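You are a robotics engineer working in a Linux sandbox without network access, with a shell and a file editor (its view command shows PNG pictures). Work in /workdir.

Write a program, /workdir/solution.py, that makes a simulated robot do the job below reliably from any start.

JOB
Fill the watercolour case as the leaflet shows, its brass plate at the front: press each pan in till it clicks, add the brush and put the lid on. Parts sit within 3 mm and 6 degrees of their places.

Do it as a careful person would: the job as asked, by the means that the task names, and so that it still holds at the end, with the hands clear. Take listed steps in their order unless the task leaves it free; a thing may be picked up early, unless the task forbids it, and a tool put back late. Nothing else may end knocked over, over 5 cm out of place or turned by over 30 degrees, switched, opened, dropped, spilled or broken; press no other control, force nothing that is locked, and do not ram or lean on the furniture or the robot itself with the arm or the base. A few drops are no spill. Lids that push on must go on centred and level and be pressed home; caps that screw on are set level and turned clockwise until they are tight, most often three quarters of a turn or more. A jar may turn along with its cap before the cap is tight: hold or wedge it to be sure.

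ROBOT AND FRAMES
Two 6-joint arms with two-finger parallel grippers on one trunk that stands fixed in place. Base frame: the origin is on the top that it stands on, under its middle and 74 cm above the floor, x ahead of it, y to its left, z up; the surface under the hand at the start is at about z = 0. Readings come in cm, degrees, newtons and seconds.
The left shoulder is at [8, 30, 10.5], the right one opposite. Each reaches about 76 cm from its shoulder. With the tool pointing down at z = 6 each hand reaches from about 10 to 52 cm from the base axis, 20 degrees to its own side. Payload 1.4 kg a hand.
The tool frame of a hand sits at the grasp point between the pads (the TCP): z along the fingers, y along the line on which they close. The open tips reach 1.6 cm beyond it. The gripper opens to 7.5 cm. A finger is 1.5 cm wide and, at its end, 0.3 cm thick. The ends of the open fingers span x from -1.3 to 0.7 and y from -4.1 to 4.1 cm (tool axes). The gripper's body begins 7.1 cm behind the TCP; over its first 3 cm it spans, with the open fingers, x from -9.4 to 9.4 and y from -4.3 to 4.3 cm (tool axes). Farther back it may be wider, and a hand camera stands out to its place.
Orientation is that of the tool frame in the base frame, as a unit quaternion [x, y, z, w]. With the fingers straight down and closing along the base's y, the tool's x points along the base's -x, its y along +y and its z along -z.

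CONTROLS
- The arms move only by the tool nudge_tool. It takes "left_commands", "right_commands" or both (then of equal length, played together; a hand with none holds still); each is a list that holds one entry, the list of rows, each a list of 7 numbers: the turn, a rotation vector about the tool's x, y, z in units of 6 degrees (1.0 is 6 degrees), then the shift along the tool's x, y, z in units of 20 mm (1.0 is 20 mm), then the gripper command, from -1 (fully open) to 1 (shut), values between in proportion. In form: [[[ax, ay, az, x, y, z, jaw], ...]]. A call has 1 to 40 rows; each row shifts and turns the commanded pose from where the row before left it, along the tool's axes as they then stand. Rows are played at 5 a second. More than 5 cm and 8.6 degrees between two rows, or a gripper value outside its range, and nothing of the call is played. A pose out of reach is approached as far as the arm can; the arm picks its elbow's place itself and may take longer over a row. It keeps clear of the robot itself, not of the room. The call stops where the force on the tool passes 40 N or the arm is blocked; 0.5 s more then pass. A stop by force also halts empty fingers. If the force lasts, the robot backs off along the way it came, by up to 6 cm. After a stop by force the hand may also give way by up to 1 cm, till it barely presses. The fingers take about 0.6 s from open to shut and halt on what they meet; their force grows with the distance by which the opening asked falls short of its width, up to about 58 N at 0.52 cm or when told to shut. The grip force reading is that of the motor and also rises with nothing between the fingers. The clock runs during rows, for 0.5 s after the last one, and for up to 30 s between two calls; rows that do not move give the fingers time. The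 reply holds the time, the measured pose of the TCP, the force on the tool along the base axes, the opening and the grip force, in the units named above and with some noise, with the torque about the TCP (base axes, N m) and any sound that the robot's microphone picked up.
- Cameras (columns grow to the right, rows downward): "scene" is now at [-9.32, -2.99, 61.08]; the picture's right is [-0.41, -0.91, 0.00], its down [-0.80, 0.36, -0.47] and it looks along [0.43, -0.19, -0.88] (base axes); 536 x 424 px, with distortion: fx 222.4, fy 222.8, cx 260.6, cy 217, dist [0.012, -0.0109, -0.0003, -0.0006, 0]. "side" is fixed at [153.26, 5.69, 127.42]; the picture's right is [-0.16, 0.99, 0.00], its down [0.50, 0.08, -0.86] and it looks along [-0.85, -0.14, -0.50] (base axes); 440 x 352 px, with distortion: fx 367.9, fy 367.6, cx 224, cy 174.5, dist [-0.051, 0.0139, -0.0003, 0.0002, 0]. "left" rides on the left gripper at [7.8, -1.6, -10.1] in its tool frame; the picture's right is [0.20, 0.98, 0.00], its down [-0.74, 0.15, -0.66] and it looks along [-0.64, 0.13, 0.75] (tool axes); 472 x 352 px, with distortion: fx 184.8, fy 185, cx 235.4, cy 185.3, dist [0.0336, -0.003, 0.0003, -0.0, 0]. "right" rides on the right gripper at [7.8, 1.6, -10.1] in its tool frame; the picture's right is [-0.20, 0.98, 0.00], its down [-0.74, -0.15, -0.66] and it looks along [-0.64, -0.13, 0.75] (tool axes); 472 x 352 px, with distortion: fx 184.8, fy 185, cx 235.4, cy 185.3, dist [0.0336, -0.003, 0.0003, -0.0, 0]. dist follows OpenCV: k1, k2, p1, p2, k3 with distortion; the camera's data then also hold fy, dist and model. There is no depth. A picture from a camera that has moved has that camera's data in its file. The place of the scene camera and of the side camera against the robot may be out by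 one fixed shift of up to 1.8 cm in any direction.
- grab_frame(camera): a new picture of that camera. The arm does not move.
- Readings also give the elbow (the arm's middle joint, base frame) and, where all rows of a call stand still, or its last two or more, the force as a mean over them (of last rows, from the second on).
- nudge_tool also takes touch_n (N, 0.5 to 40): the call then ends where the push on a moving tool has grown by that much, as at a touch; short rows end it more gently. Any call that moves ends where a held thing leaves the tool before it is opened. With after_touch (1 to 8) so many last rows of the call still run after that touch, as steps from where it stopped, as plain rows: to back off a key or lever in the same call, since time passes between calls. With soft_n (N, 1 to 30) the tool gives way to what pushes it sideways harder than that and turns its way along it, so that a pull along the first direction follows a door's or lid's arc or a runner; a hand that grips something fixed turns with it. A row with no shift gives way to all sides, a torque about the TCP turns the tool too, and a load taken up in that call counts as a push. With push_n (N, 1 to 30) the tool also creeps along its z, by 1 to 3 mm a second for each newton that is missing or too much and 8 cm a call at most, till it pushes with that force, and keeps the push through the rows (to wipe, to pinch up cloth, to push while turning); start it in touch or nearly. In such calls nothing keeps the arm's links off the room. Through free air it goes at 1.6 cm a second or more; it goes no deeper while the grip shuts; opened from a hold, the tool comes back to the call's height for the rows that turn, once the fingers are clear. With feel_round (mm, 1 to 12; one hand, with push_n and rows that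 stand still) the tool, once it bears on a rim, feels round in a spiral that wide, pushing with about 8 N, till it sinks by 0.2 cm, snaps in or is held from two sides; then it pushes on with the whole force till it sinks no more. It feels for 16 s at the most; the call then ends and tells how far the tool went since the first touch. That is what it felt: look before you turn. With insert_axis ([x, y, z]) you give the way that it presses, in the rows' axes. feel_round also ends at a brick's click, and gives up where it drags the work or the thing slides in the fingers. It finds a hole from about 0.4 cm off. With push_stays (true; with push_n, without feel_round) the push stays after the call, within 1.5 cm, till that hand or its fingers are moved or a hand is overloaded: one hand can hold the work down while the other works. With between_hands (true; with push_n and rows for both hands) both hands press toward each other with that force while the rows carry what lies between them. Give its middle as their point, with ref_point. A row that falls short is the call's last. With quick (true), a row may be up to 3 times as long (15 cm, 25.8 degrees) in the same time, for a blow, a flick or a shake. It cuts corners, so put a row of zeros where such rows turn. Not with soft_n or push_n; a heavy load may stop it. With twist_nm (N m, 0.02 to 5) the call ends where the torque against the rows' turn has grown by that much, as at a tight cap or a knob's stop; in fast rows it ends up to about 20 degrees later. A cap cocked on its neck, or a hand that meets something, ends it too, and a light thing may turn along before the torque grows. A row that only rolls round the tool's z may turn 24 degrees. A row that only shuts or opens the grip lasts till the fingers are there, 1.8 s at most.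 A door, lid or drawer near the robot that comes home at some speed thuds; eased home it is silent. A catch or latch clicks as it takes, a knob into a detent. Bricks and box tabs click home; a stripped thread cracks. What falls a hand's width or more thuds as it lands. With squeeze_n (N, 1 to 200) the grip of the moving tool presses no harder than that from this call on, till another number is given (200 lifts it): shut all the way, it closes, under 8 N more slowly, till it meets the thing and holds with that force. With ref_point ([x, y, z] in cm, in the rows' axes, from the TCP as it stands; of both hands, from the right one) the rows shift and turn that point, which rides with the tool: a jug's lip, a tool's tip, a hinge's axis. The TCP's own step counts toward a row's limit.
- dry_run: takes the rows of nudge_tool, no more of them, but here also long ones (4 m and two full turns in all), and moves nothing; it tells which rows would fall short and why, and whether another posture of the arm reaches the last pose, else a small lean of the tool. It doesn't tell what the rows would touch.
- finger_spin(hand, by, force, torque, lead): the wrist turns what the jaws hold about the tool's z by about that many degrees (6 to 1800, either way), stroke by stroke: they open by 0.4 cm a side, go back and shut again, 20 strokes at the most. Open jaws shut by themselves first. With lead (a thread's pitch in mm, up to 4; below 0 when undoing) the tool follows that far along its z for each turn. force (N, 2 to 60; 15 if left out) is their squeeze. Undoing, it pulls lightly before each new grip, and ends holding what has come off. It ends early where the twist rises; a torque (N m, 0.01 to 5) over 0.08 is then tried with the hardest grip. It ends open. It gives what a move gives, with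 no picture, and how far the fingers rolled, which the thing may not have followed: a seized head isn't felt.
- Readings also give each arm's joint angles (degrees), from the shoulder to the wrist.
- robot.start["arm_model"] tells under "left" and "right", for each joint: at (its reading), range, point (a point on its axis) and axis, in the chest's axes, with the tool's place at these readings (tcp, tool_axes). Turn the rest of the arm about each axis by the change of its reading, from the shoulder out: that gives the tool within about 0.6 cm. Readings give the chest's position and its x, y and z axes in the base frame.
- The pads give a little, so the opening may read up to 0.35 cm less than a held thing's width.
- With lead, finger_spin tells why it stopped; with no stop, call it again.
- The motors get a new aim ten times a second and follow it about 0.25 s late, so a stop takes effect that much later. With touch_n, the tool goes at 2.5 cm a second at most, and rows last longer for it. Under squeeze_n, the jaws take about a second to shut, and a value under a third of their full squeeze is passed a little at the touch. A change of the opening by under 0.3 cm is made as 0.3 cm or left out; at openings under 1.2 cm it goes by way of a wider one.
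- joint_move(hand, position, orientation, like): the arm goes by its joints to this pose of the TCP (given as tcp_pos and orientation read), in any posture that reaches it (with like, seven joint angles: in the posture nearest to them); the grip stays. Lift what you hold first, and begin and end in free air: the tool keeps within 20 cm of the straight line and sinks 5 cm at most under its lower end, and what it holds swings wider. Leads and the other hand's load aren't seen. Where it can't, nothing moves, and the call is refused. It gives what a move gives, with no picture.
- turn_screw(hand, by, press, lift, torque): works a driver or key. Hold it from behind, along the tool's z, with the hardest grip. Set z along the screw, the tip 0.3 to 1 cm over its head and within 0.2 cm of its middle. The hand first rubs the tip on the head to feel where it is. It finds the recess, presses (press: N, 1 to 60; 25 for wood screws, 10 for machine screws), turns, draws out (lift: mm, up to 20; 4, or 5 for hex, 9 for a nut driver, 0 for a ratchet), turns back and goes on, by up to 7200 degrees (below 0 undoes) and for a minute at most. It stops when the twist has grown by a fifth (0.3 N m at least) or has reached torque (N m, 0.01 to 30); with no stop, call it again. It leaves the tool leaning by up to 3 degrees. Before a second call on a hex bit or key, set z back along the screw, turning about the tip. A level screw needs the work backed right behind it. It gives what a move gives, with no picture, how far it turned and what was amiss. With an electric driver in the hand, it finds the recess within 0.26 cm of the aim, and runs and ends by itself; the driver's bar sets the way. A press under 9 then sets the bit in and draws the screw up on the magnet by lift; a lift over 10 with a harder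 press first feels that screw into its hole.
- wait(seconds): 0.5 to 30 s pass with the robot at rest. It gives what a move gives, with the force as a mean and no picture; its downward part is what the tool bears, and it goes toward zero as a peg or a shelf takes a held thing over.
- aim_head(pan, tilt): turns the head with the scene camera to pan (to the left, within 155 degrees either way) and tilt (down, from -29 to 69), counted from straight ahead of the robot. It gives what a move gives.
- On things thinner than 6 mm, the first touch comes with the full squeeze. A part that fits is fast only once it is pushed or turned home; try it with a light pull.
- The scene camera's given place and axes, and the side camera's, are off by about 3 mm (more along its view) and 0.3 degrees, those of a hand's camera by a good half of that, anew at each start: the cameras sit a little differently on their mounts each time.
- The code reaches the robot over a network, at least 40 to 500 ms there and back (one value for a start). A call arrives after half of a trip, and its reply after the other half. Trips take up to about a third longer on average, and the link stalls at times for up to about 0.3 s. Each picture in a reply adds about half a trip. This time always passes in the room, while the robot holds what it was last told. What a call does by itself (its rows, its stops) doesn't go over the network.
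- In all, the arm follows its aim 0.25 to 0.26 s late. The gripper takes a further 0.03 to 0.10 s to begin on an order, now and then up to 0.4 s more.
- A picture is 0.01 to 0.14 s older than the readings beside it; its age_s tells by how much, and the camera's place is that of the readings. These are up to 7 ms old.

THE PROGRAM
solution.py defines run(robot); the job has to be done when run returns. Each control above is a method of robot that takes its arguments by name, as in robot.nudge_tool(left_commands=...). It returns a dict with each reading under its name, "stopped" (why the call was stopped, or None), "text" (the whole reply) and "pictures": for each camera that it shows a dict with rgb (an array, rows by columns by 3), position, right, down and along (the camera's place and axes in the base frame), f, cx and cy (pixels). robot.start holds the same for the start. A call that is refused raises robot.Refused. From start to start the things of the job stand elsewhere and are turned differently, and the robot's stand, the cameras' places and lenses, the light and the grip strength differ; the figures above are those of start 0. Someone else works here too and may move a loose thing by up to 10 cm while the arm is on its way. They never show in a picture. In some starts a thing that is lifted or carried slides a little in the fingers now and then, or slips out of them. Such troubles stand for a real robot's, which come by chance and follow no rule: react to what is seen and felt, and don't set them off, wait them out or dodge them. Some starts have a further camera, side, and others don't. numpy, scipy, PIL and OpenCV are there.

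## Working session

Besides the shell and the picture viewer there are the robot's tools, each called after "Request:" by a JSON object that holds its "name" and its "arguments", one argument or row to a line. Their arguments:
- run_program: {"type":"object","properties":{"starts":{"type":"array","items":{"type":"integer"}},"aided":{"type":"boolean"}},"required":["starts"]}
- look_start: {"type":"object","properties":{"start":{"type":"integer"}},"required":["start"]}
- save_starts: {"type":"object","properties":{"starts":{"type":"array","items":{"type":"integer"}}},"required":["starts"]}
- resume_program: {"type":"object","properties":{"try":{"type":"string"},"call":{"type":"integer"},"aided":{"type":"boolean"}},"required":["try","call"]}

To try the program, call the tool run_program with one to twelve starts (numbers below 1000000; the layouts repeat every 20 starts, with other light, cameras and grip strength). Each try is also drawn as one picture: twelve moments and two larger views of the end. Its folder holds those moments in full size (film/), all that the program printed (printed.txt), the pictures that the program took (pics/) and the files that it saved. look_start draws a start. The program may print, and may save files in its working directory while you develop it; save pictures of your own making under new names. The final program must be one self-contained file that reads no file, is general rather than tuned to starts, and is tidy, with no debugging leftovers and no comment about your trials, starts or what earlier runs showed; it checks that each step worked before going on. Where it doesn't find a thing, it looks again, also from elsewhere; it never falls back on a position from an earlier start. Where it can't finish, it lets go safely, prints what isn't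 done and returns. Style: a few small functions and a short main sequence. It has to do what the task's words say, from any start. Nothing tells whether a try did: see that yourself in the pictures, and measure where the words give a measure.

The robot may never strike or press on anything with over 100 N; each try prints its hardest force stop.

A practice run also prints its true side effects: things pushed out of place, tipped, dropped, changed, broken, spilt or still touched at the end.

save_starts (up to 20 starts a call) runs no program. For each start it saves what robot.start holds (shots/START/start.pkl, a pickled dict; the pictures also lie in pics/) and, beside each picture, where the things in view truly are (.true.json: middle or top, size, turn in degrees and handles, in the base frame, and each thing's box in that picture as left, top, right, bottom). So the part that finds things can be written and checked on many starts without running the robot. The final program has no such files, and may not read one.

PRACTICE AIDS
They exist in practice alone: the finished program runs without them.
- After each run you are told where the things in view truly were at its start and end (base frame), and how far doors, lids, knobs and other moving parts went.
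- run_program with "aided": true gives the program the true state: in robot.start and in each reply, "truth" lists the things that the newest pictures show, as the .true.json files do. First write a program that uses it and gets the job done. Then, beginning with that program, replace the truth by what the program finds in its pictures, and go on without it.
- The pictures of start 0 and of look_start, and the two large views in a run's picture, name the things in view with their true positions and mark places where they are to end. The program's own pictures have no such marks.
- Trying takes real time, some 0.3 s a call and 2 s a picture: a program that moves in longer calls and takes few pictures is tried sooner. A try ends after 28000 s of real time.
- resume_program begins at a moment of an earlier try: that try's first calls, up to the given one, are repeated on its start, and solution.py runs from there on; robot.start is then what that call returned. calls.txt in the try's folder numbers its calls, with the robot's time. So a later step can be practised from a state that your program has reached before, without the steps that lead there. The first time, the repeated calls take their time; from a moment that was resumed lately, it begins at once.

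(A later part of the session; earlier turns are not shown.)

```bash
cd /workdir; ls; wc -l src/*.py solution.py; cat src/d_job.py
```

```text
dev
pics
runs
shots
solution.py
src
start0
view
    92 src/a_geo.py
    80 src/b_mod.py
   190 src/b_vis.py
    96 src/b_w_find.py
   277 src/c_arm.py
   639 src/d_job.py
  1374 solution.py
  2748 total
# ---------------------------------------------------------------- keeping track of the things

CASE_HALF, PAN_HALF = np.array([12.5, 8.8]), np.array([PAN_WIDTH, PAN_LENGTH]) / 2


def clearances(where, half, points):
    """How far each point is outside a level rectangle with these half sides."""
    own = abs(apply(inv(level(where)), points)[:, :2]) - half
    return norm(np.maximum(own, 0), axis=1) + np.minimum(own.max(1), 0)


def facing(thing, like):
    """Of the two poses of a thing that looks the same turned round, the one nearer to like."""
    return thing if thing[:3, 0] @ like[:3, 0] > 0 else thing @ turn("Z", 180)


class Bench:
    """The two arms and the last known poses of the things."""

    def __init__(self, robot):
        self.robot, self.left, self.right = robot, Arm(robot, "left"), Arm(robot, "right")
        self.right.home = self.right.eased(grip(26, -52, 9, -20))
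        self.head_error = np.zeros(3)
        self.case = self.lid = self.brush = None
        self.pans = {}       # the loose ones
        self.cells = []      # where pans lay at first, on their board
        self.seated = []
        self.mishaps = 0     # in the present step
        self.strays = []     # where a hand last let go of something in such a mishap

    def missing(self):
        return [colour for colour in PAINTS if colour not in self.seated]

    def overview(self):
        """Takes the arms aside and gives the head camera's picture."""
        self.left.rest()
        self.right.rest()
        picture = Picture(self.robot.grab_frame(camera="scene")["pictures"]["scene"])
        picture.place[:3, 3] -= self.head_error
        picture.hide(self.left.solids(self.left.reading) + self.right.solids(self.right.reading), 0)
        return picture

    def views(self, arm, near):
        """Pictures from a hand, from several spots round a place."""
        (self.left if arm is self.right else self.right).rest()
        foot = arm.base * [1, 1, 0]
        for x, y, roll in ((0, 0, 0), (0, 0, 70), (0, 0, -70), (-9, 0, 0), (9, 0, 0), (0, 10, 0), (0, -10, 0)):
            x, y = near + [x, y] - foot[:2]
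            bearing, radius = np.clip(np.degrees(np.arctan2(y, x)), -60, 60), np.clip(np.hypot(x, y), 21, 40)
            arm.travel(pose(foot) @ turn("Z", bearing) @ grip(radius, 0, 10, -roll))
            yield arm.look()

    def seek(self, name, find, places, pictures=(), sure=.65):
        """Looks round the places, in the given pictures and then with a hand, for a sure match or else the best one."""
        finds = []
        for near in distinct(places, 6):
            for picture in itertools.chain(pictures, self.views(self.left if near[1] > 15 else self.right, near)):
                finds.append(find(picture, near, 24))
                if finds[-1][1] > sure:
                    return finds[-1][0]
        thing, share = best(finds)
        if share < .45:
            raise Trouble(f"the {name} was not found")
        return thing

    def case_solids(self):
        """The case as a background for other things."""
        return placed(self.case, case_model(self.seated, shaded=True))

    def find_case(self, picture, near, radius):
        return find_case(picture, near, radius, case_model(self.seated))

    def pan_fits(self, picture, guesses, colour):
        """The fits from these guesses that are not afloat, nor sunk in an empty pocket, nor where another pan is."""
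        others = [(other @ PAN_MIDDLE)[:3, 3] for other in self.other_pans(colour)]
        for guess in guesses:
            pan, share = fit_pan(picture, guess, colour, self.case_solids())
            middle, (low, high) = (pan @ PAN_MIDDLE)[:3, 3], (1.65, 6) if self.in_case(pan) else (.15, 3.4)
            if low < middle[2] < high and all(norm(middle - other) > 1.8 for other in others):
                yield pan, share

    def find_pan(self, picture, near, radius, colour):
        """In a hand's picture. A toppled pan is only sought where one fell."""
        def dubious(pan):   # parts of the case can pass for these, so they have to match much better
            return toppled(pan) or colour in ("white", "brown") and self.in_case(pan, 2)

        areas = [(near, radius, 0)] + [(stray, 12, roll) for stray in self.strays for roll in TOPPLED]
        guesses = [guess for *area, roll in areas for _, guess in pan_guesses(picture, *area, colour, roll)]
        return best((pan, share - .25 * dubious(pan)) for pan, share in self.pan_fits(picture, guesses, colour))

    def sight_pan(self, picture, colour):
        """Finds a pan again in a hand's picture, about as it was last seen."""
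        known = self.pans[colour]
        guesses = [guess for roll in (TOPPLED if toppled(known) else [0])
                   for _, guess in pan_guesses(picture, known[:2, 3], 4, colour, roll)]
        pan, share = best((facing(pan, known), share) for pan, share in self.pan_fits(picture, [known] + guesses, colour))
        if share < .55 or norm(untwist(inv(known) @ pan)[:3]) > 35:
            raise Trouble(f"the {colour} pan is not where it was")
        return pan

    def survey(self):
        """Finds the case and the loose pans anew."""
        picture = self.overview()
        case = self.seek("case", self.find_case, [WORKPLACE if self.case is None else self.case[:2, 3]], [picture], .45)
        self.case = flat(*case[:2, 3], 0, yaw_of(case))
        picture.hide(placed(case, case_model()), 3)
        if self.lid is not None:
            picture.hide(placed(self.lid, [block(both(13), both(9), (0, 1), DARK)]), 1)
        picture.balance(self.board(), 15)
        self.pans = find_pans(picture, self.board(), 23, self.missing())
        return case

    def board(self):
        """The middle of the pans' board, which lies to the left of the case."""
        return np.mean([cell[:2, 3] for cell in self.cells], 0) if self.cells else self.case[:2, 3] + [0, 28]

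    def sight_case(self, picture, around=()):
        """Fits the case in the right hand's picture, and makes sure that the fit is not out by a pocket."""
        solids = case_model(self.seated)
        case, share = fit(picture, self.case, solids, (2, 2, 2, 1, 1, 1), 1.8, around)
        if share < .5 or np.argmin([picture.mismatch(placed(case @ shift(x), solids)) for x in (0, *both(PITCH))]):
            raise Trouble("the case is not where it was")
        return case

    def true_up(self, picture):
        """Trues the right arm against the case, and keeps the head camera in step with it."""
        case = self.right.learn(self.sight_case(picture), 0, (.3, .3, .1))
        self.head_error[:2] += (self.case - case)[:2, 3] / 2
        self.case = case

    def align(self):
        """Finds the case with the right hand, and measures how far off the head camera sees it."""
        before, arm = self.survey(), self.right
        self.case = arm.learn(self.seek("case", self.find_case, [before[:2, 3]]), 0, (.3, .3, .1))
        arm.travel(grip(*self.case[:2, 3], 7, 80))
        by_hand = arm.learn(self.sight_case(arm.look()), 0, (.3, .3, .1))
        if apart(before, self.survey()) > .6:
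            raise Trouble("the case was moved")
        self.case, self.head_error = by_hand, self.head_error + (before - by_hand)[:3, 3]

    def sight(self, arm, thing, solids, play, name):
        """Fits a thing that should be near this pose in a new picture from the hand."""
        thing, share = fit(arm.look(), thing, solids, play, .8, self.case_solids())
        if share < .35:
            raise Trouble(f"the {name} is not where it was")
        return thing

    def sight_held(self, solids, play):
        """Fits what the right hand holds, and the case under it."""
        arm = self.right
        picture = arm.look()
        thing, share = fit(picture, arm.tool() @ arm.held, solids, play, .7, self.case_solids())
        if share > .4:
            arm.held = inv(arm.tool()) @ thing
        picture.hide(placed(arm.tool() @ arm.held, solids), 2)
        self.true_up(picture)

    def in_case(self, thing, margin=0):
        return clearances(self.case, CASE_HALF, [thing[:3, 3]])[0] < margin

    def other_pans(self, colour):
        return [pan for other, pan in self.pans.items() if other != colour] + [self.case @ pocket(c) for c in self.seated]

    def room(self, points, colour):
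        """How far these points are from the other pans and the case's walls, where those stand higher."""
        height = points[:, 2].min()
        rooms = [clearances(pan, PAN_HALF, points) for pan in self.other_pans(colour) if pan[2, 3] + PAN_HEIGHT > height]
        if height < WALL:
            rooms.append(abs(clearances(self.case, CASE_HALF - .4, points)) - .4)
        return np.min(rooms, initial=3)


def get_bearings(bench):
    """Trues the arms and the head camera against the case, and finds the lid, the brush and the pans."""
    for arm in (bench.left, bench.right):
        arm.calibrate(bench.robot.start["pictures"][arm.hand])
    bench.align()
    bench.lid = bench.seek("lid", find_lid, [bench.case[:2, 3] - [0, 27]])
    bench.brush = bench.seek("brush", find_brush, [bench.lid[:2, 3] - [0, 10]])
    bench.survey()
    bench.cells = list(bench.pans.values())


# ---------------------------------------------------------------- the case

PAN_GRIP = 1.1   # how high above a pan's foot the fingertips take it, so that they stay clear of the steel plate
LEANS = (-6, -13, -20)


def brush_grip(bench, case, margin):
    """A grip that reaches both the brush and its place in the case, or None."""
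    arm = bench.right
    holds = [grip(x, 0, -.5, yaw, lean) for lean in (0, 10, -10, 20, -20) for x in (0, 1.5) for yaw in (0, 180)]
    holds = [hold for hold in holds if arm.slack(bench.brush @ hold) > -2.5
             and all(arm.reaches(case @ shift(z=z) @ hold, margin) for z in (CRADLE, 6))]
    return max(holds, key=lambda hold: min(arm.slack(bench.brush @ hold), 1), default=None)


def workable(bench, case, margin):
    """Whether the brass plate is at the front and the right hand reaches all places in the case."""
    places = [case @ pocket(colour) @ grip(0, 0, PAN_GRIP, 180, LEANS[1]) for colour in bench.missing()]
    return (abs(wrap(yaw_of(case) + 90)) < 30 and all(bench.right.reaches(place, margin) for place in places)
            and brush_grip(bench, case, margin) is not None)


def better_place(bench):
    """A workable pose for the case, near the present one and clear of the boards."""
    x, y = bench.case[:2, 3]
    pans = [pan[:3, 3] for pan in bench.cells + list(bench.pans.values())]
    rim = edge_points(placed(bench.lid, [block(*map(both, CASE_HALF), (0, .1), DARK)]), 1)[0]

    def cost(case):
        room = min(clearances(case, CASE_HALF, pans).min() - 3.5, clearances(case, CASE_HALF, rim).min() - 1.5)
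        return apart(case, bench.case) + abs(yaw_of(case) + 90) / 10 + 10 * max(2 - room, 0)

    places = itertools.product(np.arange(24, max(x, 30) + 1), y + np.arange(-12, 13), [0], (-90, -80, -70))
    for case in sorted(itertools.starmap(flat, places), key=cost):
        if workable(bench, case, 2):
            return case
    raise Trouble("there is no room for the case")


def shift_case(bench, goal):
    """Takes the case by a wall and carries it to the goal, or as far toward it as the wrist turns."""
    arm, start = bench.right, level(bench.case)
    way, angle = goal[:3, 3] - start[:3, 3], wrap(yaw_of(goal) - yaw_of(start))
    walls = [(0, -8.4, 0), (0, 8.4, 0), (12.1, 0, 90), (-12.1, 0, 90)]
    for part, (x, y, yaw), flip in itertools.product((1, .6, .3), walls, (0, 180)):
        hold = grip(x, y, PLATE + .4, yaw + flip)
        stations = [pose(way * t) @ start @ turn("Z", angle * t) for t in np.linspace(0, part, 7)]
        if all(arm.reaches(shift(z=2) @ station @ hold, 1.5) for station in stations):
            break
    else:
        raise Trouble("no wall of the case is within reach")
    arm.gap = 2.6
    for go, height in ((arm.travel, 4), (arm.move, 2.5)):
        go(shift(z=height) @ bench.case @ hold)
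        bench.true_up(arm.look())
    arm.settle(shift(z=2.2) @ bench.case @ hold, .4)
    arm.take(bench.case, hold, .78, 200)
    arm.held = None   # after a mishap it is let go where it is
    arm.move(*[shift(z=2.5) @ station @ hold for station in stations], step=1, free=False)
    arm.move(stations[-1] @ hold, step=.7, free=False)
    arm.release(1.8)
    bench.case = stations[-1]


def ready_case(bench):
    """Looks at everything anew, and sets the case so that it can be worked on."""
    if bench.mishaps in (3, 6):
        bench.align()
    bench.survey()
    for _ in range(4):
        if workable(bench, bench.case, .7):
            return
        shift_case(bench, better_place(bench))
        bench.survey()
    raise Trouble("the case could not be set straight")


def fit_in(bench, seat, solids, half, way, lift, play):
    """Dips a corner of the held thing into its seat in the case, draws it against the rim, levels it and presses.

    way says which corner, and lift how much higher the opposite sides are meanwhile. Tells whether it went in.
    """
    arm, corner, slopes = bench.right, shift(*way * half), way * np.degrees(lift / half / 2)

    def at(x, y, z, pitch=1, roll=1):
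        tilt = corner @ turn("XY", [-roll * slopes[1], pitch * slopes[0]]) @ inv(corner)
        return bench.case @ seat @ shift(*way * [x, y], z) @ tilt @ inv(arm.held)

    for go, height in ((arm.travel, 3.8), (arm.move, 2.2)):
        go(at(0, -.35, height))
        bench.sight_held(solids, play)
    arm.settle(at(0, -.35, 2.1), .35)
    arm.settle(at(-.35, -.35, .9), (.17, .17, .3))
    for station in ((-.35, -.35, -.1), (.85, .7, -.35), (.85, .7, -.4, 1, -.3), (.65, .3, -.6, -.3, -.2)):
        arm.move(at(*station), step=.5, free=False)
    inside = (inv(bench.case @ seat) @ arm.tool() @ arm.held)[2, 3] < .4
    arm.press(at(0, 0, 0, 0, 0), 23 if inside else 10)
    return inside or arm.clicked


# ---------------------------------------------------------------- the pans

def pan_width(hold):
    return PAN_LENGTH if abs(hold[1, 1]) > .7 else PAN_WIDTH


def pan_room(bench, colour, pan):
    return bench.room(apply(pan, [(x, y, 0) for x in both(PAN_HALF[0]) for y in both(PAN_HALF[1])] + [(0, 0, 0)]), colour)


def finger_room(bench, colour, pan, hold):
    tips = [(x, side * (pan_width(hold) / 2 + .9), TIP) for x in (-.8, 0, .7) for side in (-1, 1)]
    return bench.room(apply(pan @ hold, tips), colour)


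def pan_grips(bench, arm, colour, pan, yaws=(0, 180), leans=LEANS, margin=1.5, room=.35):
    """The grips that reach a pan and leave room for the fingers; yaws 0 and 180 take it by its ends."""
    holds = [grip(0, 0, PAN_GRIP, yaw, lean) for lean in leans for yaw in yaws]
    if arm is bench.right and apart(pan, bench.left.home) < (21 if bench.mishaps else 18):
        return []
    return [hold for hold in holds
            if clears(pan @ hold) and arm.reaches(pan @ hold, margin) and finger_room(bench, colour, pan, hold) > room]


def pan_options(bench, colour, room):
    """All ways in which either arm can take a pan, as (arm, hold), the easiest first."""
    pan = bench.pans[colour]
    yaws, leans = ((0, 180), range(-175, 180, 5)) if toppled(pan) else ((90, 270, 0, 180), LEANS + (8,))

    def strain(option):
        arm, hold = option
        return (abs(arm.joints(pan @ hold)[5]) / 60 + (lean_of(hold) / 20) ** 2
                - min(finger_room(bench, colour, pan, hold), 1) - 2 * min(arm.slack(pan @ hold), 2))

    return sorted(((arm, hold) for arm in (bench.left, bench.right)
                   for hold in pan_grips(bench, arm, colour, pan, yaws, leans, -2, room)), key=strain)


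def approach_pan(bench, arm, colour, hold, gap):
    """Brings the fingers to just over a pan, and gives its pose."""
    pan = bench.pans[colour]
    (bench.left if arm is bench.right else bench.right).rest()
    arm.gap, bench.strays = gap, [pan[:2, 3]]
    arm.travel(shift(z=3.8) @ pan @ hold)
    pan = bench.sight_pan(arm.look(), colour)
    if tilt_of(pan) < 9 and any(apart(pan, cell) < 2 for cell in bench.cells):
        pan = level(arm.learn(pan, BOARD, (2, 2, .2)))
    for height in (2.4, 1.4):
        arm.move(shift(z=height) @ settled(pan) @ hold)
        pan = bench.sight(arm, settled(pan), pan_model(colour, toppled(pan)), (.7, .7, 4, .6, .6, .3), f"{colour} pan")
    arm.settle(shift(z=1.3) @ settled(pan) @ hold, (.35, .35, .6))
    return settled(pan)


def take_pan(bench, arm, colour, hold):
    """Picks a pan up, and gives the pose that it had."""
    pan = approach_pan(bench, arm, colour, hold, pan_width(hold) + 1.4)
    arm.take(pan, hold, pan_width(hold) - .1)
    return pan


def drag_pan(bench, arm, colour, hold):
    """Draws a pan that leaves the fingers no room into the open, with the fingertips on its top."""
    pan = approach_pan(bench, arm, colour, hold, 2)
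    ways = [pose(apply(turn("Z", yaw), (2, 0, 0))) for yaw in range(0, 360, 30)]
    way = max(ways, key=lambda way: pan_room(bench, colour, way @ pan))
    arm.move(shift(z=.1) @ pan @ hold, way @ shift(z=.1) @ pan @ hold, step=.5, free=False)
    arm.rise()


def righted(hold):
    """The grip in which to let go of a pan: upright, or else turned so far that it tips over onto its next face."""
    if lean_of(hold) < 30:
        return hold
    tips = shift(z=.7 if lean_of(hold) < 110 else 2.7) @ hold @ shift(z=TIP)
    leant = (tips @ turn("Y", angle) @ shift(z=-TIP) for angle in sorted(range(-180, 180, 2), key=abs))
    return next(tool for tool in leant if clears(shift(z=BOARD) @ tool))


def free_cell(bench, arm, colour, hold):
    """A free place on the board that this arm reaches, and from which the right hand can take the pan by its ends."""
    spots = [flat(*cell[:2, 3], BOARD, yaw) for cell in bench.cells for yaw in (90, -90)]
    spots = [spot for spot in spots if pan_room(bench, colour, spot) > 1 and not bench.in_case(spot)
             and arm.reaches(spot @ hold, 1) and pan_grips(bench, bench.right, colour, spot)]
    return min(spots, key=lambda spot: apart(spot, bench.case) / 3 - pan_room(bench, colour, spot), default=None)


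def bring_pan_near(bench, colour):
    """Moves a pan that the right hand cannot take by its ends to where it can."""
    for arm, hold in pan_options(bench, colour, .35):
        spot = free_cell(bench, arm, colour, righted(hold))
        if spot is not None:
            error = (take_pan(bench, arm, colour, hold) - bench.pans[colour])[:3, 3] * [1, 1, 0]
            bench.strays = [spot[:2, 3]]
            return arm.set_down(pose(error * (norm(error) < 2.5)) @ spot @ righted(hold))
    for arm, hold in pan_options(bench, colour, -1)[:1]:
        return drag_pan(bench, arm, colour, hold)
    raise Trouble(f"the {colour} pan is out of reach")


def locate_pan(bench, colour):
    """The head camera's find stands, unless a mishap casts doubt on it; then a hand looks."""
    pan = bench.pans.get(colour)
    doubtful = bench.mishaps and bench.strays
    if pan is None or doubtful and (bench.mishaps % 2 == 0 or norm(pan[:2, 3] - bench.strays[0]) > 12):
        places = bench.strays + ([] if pan is None else [pan[:2, 3]]) + [bench.board(), bench.case[:2, 3]]
        pan = bench.pans[colour] = settled(bench.seek(f"{colour} pan", partial(bench.find_pan, colour=colour), places))
    return pan


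def pick_pan(bench, colour):
    """Gets a pan into the right hand, by its ends."""
    for _ in range(4):
        ready_case(bench)
        holds = pan_grips(bench, bench.right, colour, locate_pan(bench, colour))
        if holds:
            return take_pan(bench, bench.right, colour, holds[0])
        bring_pan_near(bench, colour)
    raise Trouble(f"the {colour} pan could not be brought within reach")


def press_with_fingertips(bench, colour):
    """For a pan that slides in the grip before it clicks."""
    arm, hold = bench.right, pocket(colour) @ grip(0, 0, PAN_HEIGHT, 180, LEANS[1])
    arm.travel(shift(z=2.5) @ bench.case @ hold)
    bench.true_up(arm.look())
    arm.gap = 2.2
    arm.settle(shift(z=1.2) @ bench.case @ hold, .3)
    arm.move(bench.case @ hold, step=1, free=False)
    arm.press(bench.case @ hold, 26)
    arm.rise()


def insert_pan(bench, colour):
    arm, seat = bench.right, pocket(colour)
    pick_pan(bench, colour)
    arm.held = facing(arm.held, inv(grip(yaw=180)))
    swivel = .3 if colour == "white" else 8   # the white pan shows too few edges to tell how it has turned in the grip
    for side in (1, -1):
        way = np.array([-np.sign(seat[0, 3]), side * (-1) ** bench.mishaps])
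        if fit_in(bench, seat, pan_model(colour), PAN_HALF, way, .4, (.3, swivel, .3, .6, .05, .4)):
            break
    bench.strays = [arm.tool()[:2, 3]]
    arm.release()


def add_pan(bench, colour):
    """The click tells that a pan is home."""
    for step in (insert_pan, press_with_fingertips):
        if not bench.right.clicked:
            step(bench, colour)
    if not bench.right.clicked:
        raise Trouble(f"the {colour} pan did not click")
    bench.seated.append(colour)
    bench.right.clicked = False


def view_case(bench):
    """A picture of the whole case from its front, and the case's pose in it."""
    bench.right.travel(bench.case @ grip(0, -2, 6.5, 90))
    picture = bench.right.look()
    return picture, bench.sight_case(picture)


def in_pocket(bench, picture, case, colour):
    around = placed(case, case_model([other for other in bench.seated if other != colour]))
    return fit(picture, case @ pocket(colour), pan_model(colour)[1:], (.5, .5, 1, .05, .05, .05), .1, around)[1] > .3


def review_pans(bench):
    """After a pop: presses the pans that lie in their pockets again, and counts the others as loose."""
    if bench.left.popped or bench.right.popped:
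        ready_case(bench)
        picture, case = view_case(bench)
        bench.seated = [colour for colour in bench.seated if in_pocket(bench, picture, case, colour)]
        for colour in bench.seated:
            press_with_fingertips(bench, colour)
            bench.right.clicked = False
        bench.left.popped = bench.right.popped = False


def next_pan(bench):
    """The leaflet adds three pans in each step. Those that the right hand can take at once leave room for the others."""
    def order(colour):
        return list(PAINTS).index(colour) // 3, not pan_grips(bench, bench.right, colour, bench.pans.get(colour, bench.case))

    return min(bench.missing(), key=order)


# ---------------------------------------------------------------- the brush and the lid

BRUSH_SEAT = shift(z=CRADLE)


def take_brush(bench):
    arm, solids = bench.right, brush_model()
    bench.brush = brush = bench.seek("brush", find_brush, bench.strays + [bench.brush[:2, 3]])
    hold = brush_grip(bench, bench.case, 0)
    if hold is None:
        raise Trouble("the brush is out of reach")
    arm.gap = 1.8 if bench.in_case(brush) else 3
    arm.travel(shift(z=4.5) @ level(brush) @ hold @ shift(3))   # from here both ends show
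    brush = bench.sight(arm, brush, solids, (.1, 2, 2, 1, .6, .6), "brush")
    arm.move(shift(z=1.8) @ level(brush) @ hold)
    brush = bench.sight(arm, brush, solids, (.1, .3, 2, .03, .5, .03), "brush")
    arm.settle(shift(z=1.4) @ level(brush) @ hold, (.4, .13, .4))
    arm.take(brush, inv(brush) @ level(brush) @ hold, 1.0, 25)


def brush_offset(bench):
    """Checks from the side that the brush lies in its cradles, and tells how far it is off along them."""
    picture, case = view_case(bench)
    around = placed(case, case_model(bench.seated))
    bench.brush, share = fit(picture, case @ BRUSH_SEAT, brush_model(), (.1, 2, 3, 1, .5, .5), 1, around)
    miss = untwist(inv(case @ BRUSH_SEAT) @ bench.brush)
    if share < .5 or norm(miss[:3]) > 3 or abs(miss[4]) > .25 or miss[5] > .45:
        raise Trouble("the brush is not in its cradles")
    return miss[3]


def slide_brush(bench, laid, offset):
    """Takes the brush again where the hand laid it, and slides it to the middle."""
    arm = bench.right
    arm.travel(shift(z=2) @ laid)
    arm.settle(shift(z=1.2) @ laid, (.4, .15, .4))
    arm.take(bench.brush, inv(bench.brush) @ laid, 1.0, 25)
    arm.settle(pose(-offset * bench.case[:3, 0]) @ shift(z=.1) @ arm.tool(), (.05, .25, .25))


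def add_brush(bench):
    """Lays the brush in its cradles, with the bristles to the right."""
    arm = bench.right

    def at(height):
        return shift(z=height) @ bench.case @ BRUSH_SEAT @ inv(arm.held)

    ready_case(bench)
    take_brush(bench)
    for go, height in ((arm.travel, 3.2), (arm.move, 1.6)):
        go(at(height))
        bench.sight_held(brush_model(), (.1, 1, .5, .03, .05, .03))
    arm.settle(at(1.2), (.2, .15, .3))
    arm.settle(at(.25), (.1, .3, .25))
    arm.move(at(-.1), step=.3, free=False)
    laid, bench.strays = arm.tool(), [arm.tool()[:2, 3]]
    for tolerance in (.1, .12, .15, .18):
        arm.release(.8)
        offset = brush_offset(bench)
        if abs(offset) < tolerance:
            return
        slide_brush(bench, laid, offset)
    raise Trouble("the brush is not centred")


def take_lid(bench):
    """Takes the lid by its knob, and gives the seat in the case that suits this grip."""
    arm = bench.right
    bench.lid = lid = bench.seek("lid", find_lid, bench.strays + [bench.lid[:2, 3]])
    options = [(grip(z=1.3, yaw=yaw), shift(z=WALL - LIP) @ turn("Z", flip)) for yaw in range(0, 360, 15) for flip in (0, 180)]

    def strain(option):
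        tools = [place @ option[0] for place in (lid, bench.case @ option[1])]
        return max(abs(arm.joints(tool)[5]) + 180 * (not arm.reaches(tool, 1)) for tool in tools)

    hold, seat = min(options, key=strain)
    arm.gap = 5
    for go, height in ((arm.travel, 4.5), (arm.move, 2.7)):
        go(shift(z=height) @ lid @ hold)
        lid = bench.sight(arm, lid, lid_model(), (2, 2, 2, 1, 1, 1), "lid")
    arm.take(lid, hold, 2.85)
    arm.move(shift(z=5) @ arm.tool())
    return seat


def lid_is_home(bench, seat):
    """Whether the lid is centred with none of its corners on the rim; looks from another side if it does not show well."""
    arm, solids = bench.right, lid_model()
    outline = [(x, y, 0) for x in both(CASE_HALF[0]) for y in both(CASE_HALF[1])]
    for yaw in (30, 90, 150):
        arm.travel(bench.case @ grip(z=10.7, yaw=yaw))
        picture = arm.look()
        with suppress(Trouble):
            case = bench.sight_case(picture, placed(bench.case @ seat, solids))
            lid, share = fit(picture, case @ seat, solids, (2, 2, 2, .5, .5, .5), .8, placed(case, case_model(bench.seated)))
            if share > .45:
                return apply(inv(case @ seat) @ lid, outline)[:, 2].max() < .38 and apart(lid, case) < .3
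    return False


def add_lid(bench):
    arm = bench.right
    if bench.strays:   # the lid may lie on the case, which then must not be carried
        bench.survey()
    else:
        ready_case(bench)
    seat = take_lid(bench)
    fit_in(bench, seat, lid_model(), CASE_HALF - .85, np.array([1, 1]) * (-1) ** bench.mishaps, .6, (2, 2, 2, .2, .2, .2))
    bench.strays = [arm.tool()[:2, 3]]
    arm.release(2)
    arm.move(shift(z=4) @ arm.tool())
    if not lid_is_home(bench, seat):
        raise Trouble("the lid is not home")


# ---------------------------------------------------------------- the job

def let_go(bench):
    """After a mishap: puts back what a hand still holds, and opens it."""
    for arm in (bench.left, bench.right):
        if arm.gap == 0:
            with suppress(Trouble):
                if arm.held is not None:
                    arm.set_down(arm.taken_at)
            with suppress(Trouble):
                arm.release(1.2 if arm.gap == 0 else 0)
            bench.strays = [arm.tool()[:2, 3]]


def attempt(step, bench, *colour):
    """Does a step, and begins it afresh after a mishap."""
    bench.mishaps, bench.strays = 0, []
    while True:
        try:
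            return step(bench, *colour)
        except Trouble as trouble:
            print(f"Mishap: {trouble}.")
            let_go(bench)
            bench.mishaps += 1
            if bench.mishaps == 8:
                raise


def add_pans(bench):
    for _ in range(len(PAINTS) + 4):
        attempt(add_pan, bench, next_pan(bench))
        attempt(review_pans, bench)
        if not bench.missing():
            return
    raise Trouble("pans keep coming loose")


def run(robot):
    bench, parts_left = Bench(robot), ["the brush", "the lid"]
    try:
        attempt(get_bearings, bench)
        add_pans(bench)
        attempt(add_brush, bench)
        parts_left.remove("the brush")
        attempt(add_lid, bench)
        print("Done: the pans are clicked in, the brush is in and the lid is on.")
    except Trouble as trouble:
        parts_left = [f"the {colour} pan" for colour in bench.missing()] + parts_left
        print(f"Not done: {', '.join(parts_left)}, because {trouble}.")
    for arm in (bench.left, bench.right):
        with suppress(Trouble):
            arm.rest()
```

```bash
cd /workdir; cat src/c_arm.py; cat dev/mk.sh dev/hook.py; ls runs | tail -15
```

```text
# ---------------------------------------------------------------- the arms

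UPPER_ARM, FOREARM, WRIST, TOOL = 26.4, (-6.0, 24.5), 7.4, (4.4, 0, 16.63)
LOWEST = np.array([-140, -60, 40, -80, -80, -115])   # an elbow stretched farther than this moves poorly
HIGHEST = np.array([140, 110, 165, 84, 80, 115])
FRICTION = np.array([.22, .55, .48, .36, .32, .34])   # by how much each joint trails its command
TIP = 1.6          # the fingertips lie this far beyond the TCP
FULL_GAP = 7.5
CARRY = 8.0        # at this height of the TCP, a held thing clears everything


def grip(x=0, y=0, z=0, yaw=0, lean=0):
    """The tool's pose with its fingertips at this point. At yaw 0 the camera is toward -x; a negative lean lowers it."""
    return flat(x, y, z, yaw) @ turn("Y", 180 + lean) @ shift(z=-TIP)


def lean_of(tool):
    return 180 - tilt_of(tool)


def body_height(tool):
    return apply(tool, [(x, y, -7.1) for x in both(9.4) for y in both(4.3)])[:, 2].min()


def clears(tool):
    """Whether the gripper's body stays higher than the walls of the case."""
    return body_height(tool) > WALL + .4


def too_low_by(tool):
    """How far the tool has to rise before it may travel."""
    return max(CARRY - tool[2, 3], CARRY - 2 - body_height(tool), 0)


class Linkage:
    """The geometry of one arm."""

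    def __init__(self, hand):
        self.base = np.array([6.0, 30.0 if hand == "left" else -30.0, 10.5])

    def links(self, q):
        """The frames of the upper arm, the forearm and the tool."""
        upper = pose(self.base) @ turn("Z", q[0]) @ shift(2) @ turn("Y", q[1])
        fore = upper @ shift(z=UPPER_ARM) @ turn("Y", q[2])
        wrist = fore @ shift(FOREARM[0], 0, FOREARM[1]) @ turn("Y", q[3]) @ shift(z=WRIST)
        return upper, fore, wrist @ turn("XZ", q[4:]) @ pose(TOOL)

    def forward(self, q):
        return self.links(q)[2]

    def polar(self, tool):
        """Bearing, radius and height of the wrist, then the tool's pitch, swing and roll."""
        x, y, z = apply(tool, -np.array(TOOL)) - self.base
        bearing = np.degrees(np.arctan2(y, x))
        pitch, swing, roll = Rotation.from_matrix((turn("Z", -bearing) @ tool)[:3, :3]).as_euler("YXZ", degrees=True)
        return np.array([bearing, np.hypot(x, y), z, pitch % 360, swing, roll])

    def joints(self, tool):
        bearing, r, z, pitch, swing, roll = self.polar(tool)
        r, z = r - 2 - WRIST * np.sin(np.radians(pitch)), z - WRIST * np.cos(np.radians(pitch))
        a, b = UPPER_ARM, np.hypot(*FOREARM)
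        bend = np.arccos(np.clip((r * r + z * z - a * a - b * b) / (2 * a * b), -1, 1))
        shoulder = np.degrees(np.arctan2(r, z) - np.arctan2(b * np.sin(bend), a + b * np.cos(bend)))
        elbow = np.degrees(bend - np.arctan2(*FOREARM))
        return np.array([bearing, shoulder, elbow, pitch - shoulder - elbow, swing, roll])

    def path(self, start, end, step):
        """Poses from start to end that swing round the arm's base."""
        a, b = self.polar(start), self.polar(end)

        def between(t):
            p = a + (b - a) * t
            tool = pose(self.base) @ turn("Z", p[0]) @ shift(p[1], 0, p[2]) @ turn("YXZ", p[3:]) @ pose(TOOL)
            return shift(z=start[2, 3] + (end[2, 3] - start[2, 3]) * t - tool[2, 3]) @ tool

        parts = np.array([untwist(inv(between(t)) @ between(t + 1 / 8)) for t in np.arange(8) / 8])
        count = int(np.ceil(8 * max(norm(parts[:, :3], axis=1).max() / 7, norm(parts[:, 3:], axis=1).max() / step, .1)))
        return [between(t) for t in np.linspace(0, 1, count + 1)[1:]]

    def solids(self, tool):
        upper, fore, tool = self.links(self.joints(tool))
        return (placed(upper, [block(both(5), both(5), (-5, 31), DARK)])
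                + placed(fore, [block((-10, 4), both(5), (-4, 32), DARK)])
                + placed(tool, [block(both(9.4), both(5), (-24, -7), DARK), block((-4, 2), both(5.5), (-7, 2), DARK)])
                + placed(pose(self.base), [block(both(5), both(11), (-11, -9), DARK), block(both(5), both(5), (-9, 0), DARK)]))


class Arm(Linkage):
    """One arm with its hand and camera. Poses given to it are true ones: it allows for the offsets of its joints."""

    def __init__(self, robot, hand):
        super().__init__(hand)
        self.robot, self.hand = robot, hand
        self.note(robot.start)
        self.aim = self.home = self.reading   # aim is the commanded pose
        self.gap = FULL_GAP
        self.clicked = self.popped = False    # whether a pan was heard going home, or coming loose
        self.held = self.taken_at = None      # what it holds, in the tool frame, and the tool's pose when it took it
        self.caution = 0                      # added to all margins of reach
        self.mount = self.given_mount = inv(self.reading) @ camera_pose(robot.start["pictures"][hand])
        self.offsets = np.zeros(6)
        slopes = self.slopes(lambda tool: tool[:3, 3])
        self.doubt = inv(np.eye(6) / 2 ** 2 + slopes.T @ slopes / .4 ** 2)

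    def note(self, reply):
        rotation = Rotation.from_quat(reply[self.hand + "_orientation"]).as_matrix()
        self.reading, self.width = pose(reply[self.hand + "_tcp_pos"], rotation), reply[self.hand + "_finger_gap"]
        self.force = reply[self.hand + "_contact_force"][2]

    def tool(self):
        return self.forward(self.joints(self.reading) + self.offsets)

    def slack(self, tool):
        """About how many cm this pose is from the joints' limits, and from where fingers or camera meet a base."""
        q, foot, other_foot = self.joints(tool) - self.offsets, pose(self.base), pose(self.base * [1, -1, 1])
        return min(*(q - LOWEST) / [2, 2, 5, 2, 2, 2], *(HIGHEST - q) / 2, apart(tool, foot) - 14.5,
                   apart(tool @ self.mount, foot) - 10, apart(tool, other_foot) - 24)

    def reaches(self, tool, margin):
        return self.slack(tool) > margin + self.caution

    def eased(self, tool):
        """The pose, leant outward or drawn outward as little as brings it within reach."""
        outward = flat(*tool[:3, 3], self.polar(tool)[0])
        near = apart(tool, pose(self.base)) < 25
        for amount in range(0, 45, 2):
            eased = outward @ (shift(amount / 4) if near else turn("Y", -amount)) @ inv(outward) @ tool
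            if self.slack(eased) > 0:
                return eased
        return tool

    def play(self, aims, **options):
        """Sends the commanded pose through the given ones, a row each."""
        rows = []
        for aim in aims:
            change = untwist(inv(self.aim) @ aim)
            parts = 1 + int(max(norm(change[:3]) / 8.5, norm(change[3:]) / 4.9))
            rows += [[*(change / parts / [6, 6, 6, 2, 2, 2]).tolist(), 1 - 2 * self.gap / FULL_GAP]] * parts
            self.aim = self.aim @ np.linalg.matrix_power(twist(change / parts), parts)
        for first in range(0, len(rows), 40):
            self.send(rows[first:first + 40], options)

    def send(self, rows, options):
        try:
            reply = self.robot.nudge_tool(**{self.hand + "_commands": [rows]}, **options)
        except self.robot.Refused as refusal:
            self.aim = self.reading
            raise Trouble(refusal)
        self.note(reply)
        self.clicked |= "heard: snap" in reply["text"]
        if "heard: pop" in reply["text"]:
            self.clicked, self.popped = False, True
        slipped = self.held is not None and (self.width < .3 or "left the tool" in reply["text"])
        short = "out of reach" in reply["text"] and apart(self.aim, self.reading) > 2
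        if slipped:
            self.held = None
        if short:
            self.caution = min(self.caution + .7, 2)
        if reply["stopped"] or slipped or short:
            self.aim = self.reading
            raise Trouble(reply["stopped"] or f"the {self.hand} hand " + ("lost its hold" if slipped else "fell short"))

    def move(self, *targets, step=1.5, free=True):
        """Goes through the targets, leading each joint by its friction. free says that the hand meets nothing."""
        poses = [self.reading]
        for target in targets:
            poses += self.path(poses[-1], self.forward(self.joints(target) - self.offsets), step)
        start = q = self.joints(poses[0])
        lead, aims = np.clip(self.joints(self.aim) - q, -FRICTION, FRICTION), []
        for goal in map(self.joints, poses[1:]):
            moving = abs(goal - q) > .06
            lead, q = np.where(moving, np.sign(goal - q) * FRICTION, lead), np.where(moving, goal, q)
            aims.append(self.forward(q + lead))
        self.play(aims + aims[-1:] * 2 * free)
        if free:   # where the joints stopped otherwise than friction explains, weight or drift has shifted the aim
            q = self.joints(self.reading)
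            lag = self.joints(self.aim) - q
            excess = lag - np.where(abs(q - start) > .12, lead, np.clip(lag, -FRICTION, FRICTION))
            self.aim = self.forward(q + lag - excess + .5 * np.clip(excess, -.4, .4))

    def settle(self, target, tolerance):
        """Goes to the target and takes out what the soft joints leave over; tolerance is along the tool's axes."""
        for tries_left in range(6, -1, -1):
            miss = untwist(inv(target) @ self.tool())
            touching = tries_left < 6 and self.force > 8
            if touching or not tries_left or norm(miss[3:] / tolerance) < 1 and norm(miss[:3]) < 1.5:
                break
            self.move(target, step=1)
        if norm(miss[3:]) > .8:
            raise Trouble(f"the {self.hand} hand did not get to its place")

    def raised(self, tool):
        return self.eased(shift(z=too_low_by(tool)) @ tool)

    def rise(self):
        """After it has leant on something, the hand may need more than one move to get up."""
        for _ in range(4):
            now = self.tool()
            if too_low_by(now) > 1:
                self.move(self.eased(shift(z=min(2, too_low_by(now) - .8)) @ now), self.raised(now))

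    def travel(self, target):
        """Goes up, across and down to the target."""
        self.rise()
        self.move(self.raised(target), self.eased(target), step=3.5)

    def rest(self):
        if apart(self.tool(), self.home) > 3:
            self.travel(self.home)

    def press(self, target, force):
        """Leans on what is under the hand until it clicks or bears this force, and eases off."""
        for depth in (2.2, 3.4, 4.6):
            if not self.clicked and self.force < force:
                self.move(shift(z=-depth) @ target, step=1, free=False)
        self.move(self.tool(), free=False)

    def take(self, thing, hold, width, squeeze=50):
        """Grips a thing of this width; hold is the tool's pose in the thing's frame."""
        self.settle(thing @ hold, (.3, .3, .13))
        self.gap, self.taken_at, self.clicked = 0, self.tool(), False
        self.play([self.aim], squeeze_n=squeeze)
        if abs(self.width - width) > .45:
            raise Trouble("the fingers did not close on it")
        left_over = [0, 1, 0, 1, 0, 1]   # the pads square the thing up and centre it
        self.held = inv(hold @ twist(untwist(inv(thing @ hold) @ self.tool()) * left_over))

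    def release(self, opening=1.1):
        """Opens the fingers by so much, and lifts them clear."""
        self.held, self.gap = None, min(self.width + opening, FULL_GAP)
        self.play([self.aim])
        self.rise()

    def set_down(self, target):
        self.travel(shift(z=2.5) @ target)
        self.move(shift(z=-.15) @ target, step=.6, free=False)
        self.release()

    def slopes(self, measure):
        """How a measure of the tool's pose changes with each joint."""
        q = self.joints(self.reading) + self.offsets
        return np.stack([measure(self.forward(q + step)) - measure(self.forward(q - step)) for step in np.eye(6) / 2], 1)

    def learn(self, seen, height, spread):
        """Adjusts the offsets so that a thing seen at this pose stands level at its height; gives its pose anew."""
        relative = inv(self.tool()) @ seen

        def miss(tool):
            thing = tool @ relative
            return np.r_[np.degrees(thing[:2, 2]), thing[2, 3] - height]

        slopes = self.slopes(miss)
        self.doubt += np.eye(6) * .1 ** 2
        gain = self.doubt @ slopes.T @ inv(slopes @ self.doubt @ slopes.T + np.diag(np.square(spread)))
        self.offsets = self.offsets - gain @ miss(self.tool())
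        self.doubt -= gain @ slopes @ self.doubt
        return self.tool() @ relative

    def calibrate(self, data):
        """Finds where the camera truly sits, from the fingertips in its picture."""
        picture, fingers = Picture(data), finger_model(self.width)
        picture.place = self.mount
        picture.clear[205:] = 0
        where, share = fit(picture, np.eye(4), fingers[:2], (.1, .1, .1, .25, .25, .25), around=fingers[2:])
        if share > .6:
            self.mount = inv(where) @ self.mount

    def look(self):
        picture = Picture(self.robot.grab_frame(camera=self.hand)["pictures"][self.hand])
        self.reading = picture.place @ inv(self.given_mount)
        picture.place = self.tool() @ self.mount
        picture.clear[250:] = 0   # the gripper's body
        picture.in_the_way = placed(self.tool(), finger_model(self.width))
        picture.hide(picture.in_the_way, 2)
        return picture


cd /workdir; (cat src/*.py; for f in "$@"; do cat $f; done) > solution.py

# ======== dev hooks
import sys,pickle,os,time,traceback
np.set_printoptions(precision=2,suppress=True,linewidth=200,legacy='1.25')
def xyzy(T): return 'None' if T is None else '[%.2f %.2f %.2f | %.1f t%.1f]'%(*T[:3,3],yaw_of(T),tilt_of(T))
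class Spy:
    def __init__(s,r): s.r=r;s.start=r.start;s.truth={t['name']:t for t in r.start.get('truth',[])};s.Refused=r.Refused;s.n=0;s.t=0;s.f=open('trace.txt','w',buffering=1)
    def __getattr__(s,k):
        def f(**a):
            r=getattr(s.r,k)(**a);s.n+=1;s.last=r;s.t=r.get('time_s',s.t)
            for t in r.get('truth',[]) or []: s.truth[t['name']]=t
            if k=='nudge_tool':
                h='left' if 'left_commands' in a else 'right';rows=a[h+'_commands'][0]
                ex=[l for l in r['text'].split('\n') if not l.startswith(('left_','right_','chest','head','time_s','stops so far','right joints','left joints','hardest'))]
                s.f.write(f"{s.n} t{r['time_s']} {h} n{len(rows)} { {k:v for k,v in a.items() if 'commands' not in k} or ''} p{r[h+'_tcp_pos']} F{r[h+'_contact_force']} g{r[h+'_finger_gap']} {ex or ''}\n")
            return r
        return f
SPY=[None];DEPTH=[0];BENCH=[None]
def say(*a): SPY[0].f.write('  '*DEPTH[0]+'# '+' '.join(map(str,a))+'\n')
def tru(n):
    t=[v for k,v in SPY[0].truth.items() if n in k]
    return (t[0]['centre'],t[0]['yaw'],t[0]['tilt']) if t else ''
CUR=['']
def rel(n):
    t=[v for k,v in SPY[0].truth.items() if n in k];c=SPY[0].truth.get('watercolour case')
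    return (apply(inv(flat(*c['centre'][:2],0,c['yaw'])),t[0]['centre']),wrap(t[0]['yaw']-c['yaw']),t[0]['tilt']) if t and c else ''
def finally_truth(name,a):
    if name in("brush_offset","add_pan","fit_in",'bring_pan_near','press_with_fingertips','add_brush','add_lid'): say('truth',name,CUR[0],tru(CUR[0]),'rel',rel(CUR[0]))
def wrapfn(name):
    f=globals()[name]
    def g(*a,**k):
        say('>',name,SPY[0].n,*[x if isinstance(x,(str,int)) else xyzy(x) for x in a if isinstance(x,(str,int)) or getattr(x,'shape',0)==(4,4)])
        if name in('add_pan','add_brush','add_lid') and not DEPTH[0]:
            b=a[0];st={k:v for k,v in vars(b).items() if k not in('robot','left','right')}
            for h in('left','right'): st[h]={k:v for k,v in vars(getattr(b,h)).items() if k!='robot'};pass
            pickle.dump(st,open(f'state{SPY[0].n}.pkl','wb'))
        if name.startswith('add_'): CUR[0]=a[1]+' w' if name=='add_pan' else name[4:]
        DEPTH[0]+=1
        try: r=f(*a,**k)
        except Trouble as e: say('TROUBLE',name,e);finally_truth(name,a);raise
        finally: DEPTH[0]-=1
        finally_truth(name,a)
        if r is not None or name.startswith('find'): say('<',name,xyzy(r) if r is None or getattr(r,'shape',0)==(4,4) else r)
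        return r
    g.__name__=name;globals()[name]=g
for n in 'get_bearings shift_case better_place take_pan bring_pan_near fit_in press_with_fingertips drag_pan approach_pan slide_brush brush_offset lid_is_home add_pan take_brush add_brush add_lid let_go take_lid view_case'.split():
    if n in globals(): wrapfn(n)
_fit=fit;QUIET=[0];PICS=[]
def fit(picture,guess,solids,*a,**k):
    T,q=_fit(picture,guess,solids,*a,**k)
    if not QUIET[0]: say('fit',len(solids),'q%.2f'%q,xyzy(T),'d',untwist(inv(guess)@T))
    return T,q
def quiet(name):
    f=globals()[name]
    def g(*a,**k):
        QUIET[0]+=1
        try: r=f(*a,**k)
        finally: QUIET[0]-=1
        say(name,xyzy(r[0]),'q%.2f'%r[1])
        return r
    globals()[name]=g
for n in('find_case','find_lid','find_brush'): quiet(n)
_look=Arm.look
def look(self):
    p=_look(self);d=SPY[0].last['pictures'][self.hand]
    os.makedirs('log',exist_ok=True);pickle.dump(dict(data=d,place=p.place,tool=self.tool(),width=self.width,held=self.held,case=BENCH[0].case,seated=list(BENCH[0].seated),truth=dict(SPY[0].truth)),open(f'log/{SPY[0].n}.pkl','wb'))
    say('look',SPY[0].n,self.hand,xyzy(self.tool()),'off',self.offsets);return p
Arm.look=look
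_move=Arm.move;MOVES=[]
def move(self,*t,**k):
    q0=self.joints(self.reading);a0=self.joints(self.aim);sag=0
    try: _move(self,*t,**k)
    finally:
        MOVES.append((SPY[0].n,self.hand,k.get('free',True),q0,a0,self.joints(t[-1])-self.offsets,self.joints(self.aim),self.joints(self.reading),sag))
        say('miss',(self.tool()-t[-1])[:3,3]) if k.get('step',1)<3 else None
Arm.move=move
_init=Bench.__init__
def init(self,robot): _init(self,robot);BENCH[0]=self
Bench.__init__=init
_run=run
def run(robot):
    SPY[0]=Spy(robot);t0=time.process_time()
    try: (globals().get('experiment') or _run)(SPY[0])
    except Exception: print(traceback.format_exc()[-900:]);say(traceback.format_exc())
    pickle.dump(MOVES,open('moves.pkl','wb'));say('END cpu',round(time.process_time()-t0))
033_start61
033_start62
033_start63
033_start68
033_start74
034_start120
034_start121
034_start122
034_start123
034_start124
034_start125
034_start126
034_start127
034_start128
034_start129
```

```bash
cd /workdir; cp -r src /tmp/src_v6; cp solution.py /tmp/solution_v6.py; cat runs/034_start120/printed.txt; ls runs/034_start120; sh dev/mk.sh dev/hook.py; cat dev/sub.py
```

```text
Mishap: the case is not where it was.
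Mishap: the white pan could not be brought within reach.
Mishap: the white pan could not be brought within reach.
Mishap: the white pan could not be brought within reach.
Mishap: the white pan could not be brought within reach.
Mishap: the white pan could not be brought within reach.
Mishap: the white pan could not be brought within reach.
Mishap: the white pan could not be brought within reach.
Not done: the white pan, the yellow pan, the orange pan, the red pan, the pink pan, the purple pan, the blue pan, the teal pan, the green pan, the brown pan, the grey pan, the black pan, the brush, the lid, because the white pan could not be brought within reach.
calls.txt
film
film.png
pics
printed.txt
solution.py
def sub(p,old,new):
    s=open(p).read();assert s.count(old)==1,(p,old,s.count(old));open(p,'w').write(s.replace(old,new))
def between(p,a,b,new):
    s=open(p).read();assert s.count(a)==1,(a,s.count(a));i=s.index(a);k=s.index(b,i);open(p,'w').write(s[:i]+new+s[k:])
g,m,v,f,a,j=['/workdir/src/'+x+'.py' for x in('a_geo','b_mod','b_vis','b_w_find','c_arm','d_job')]
```

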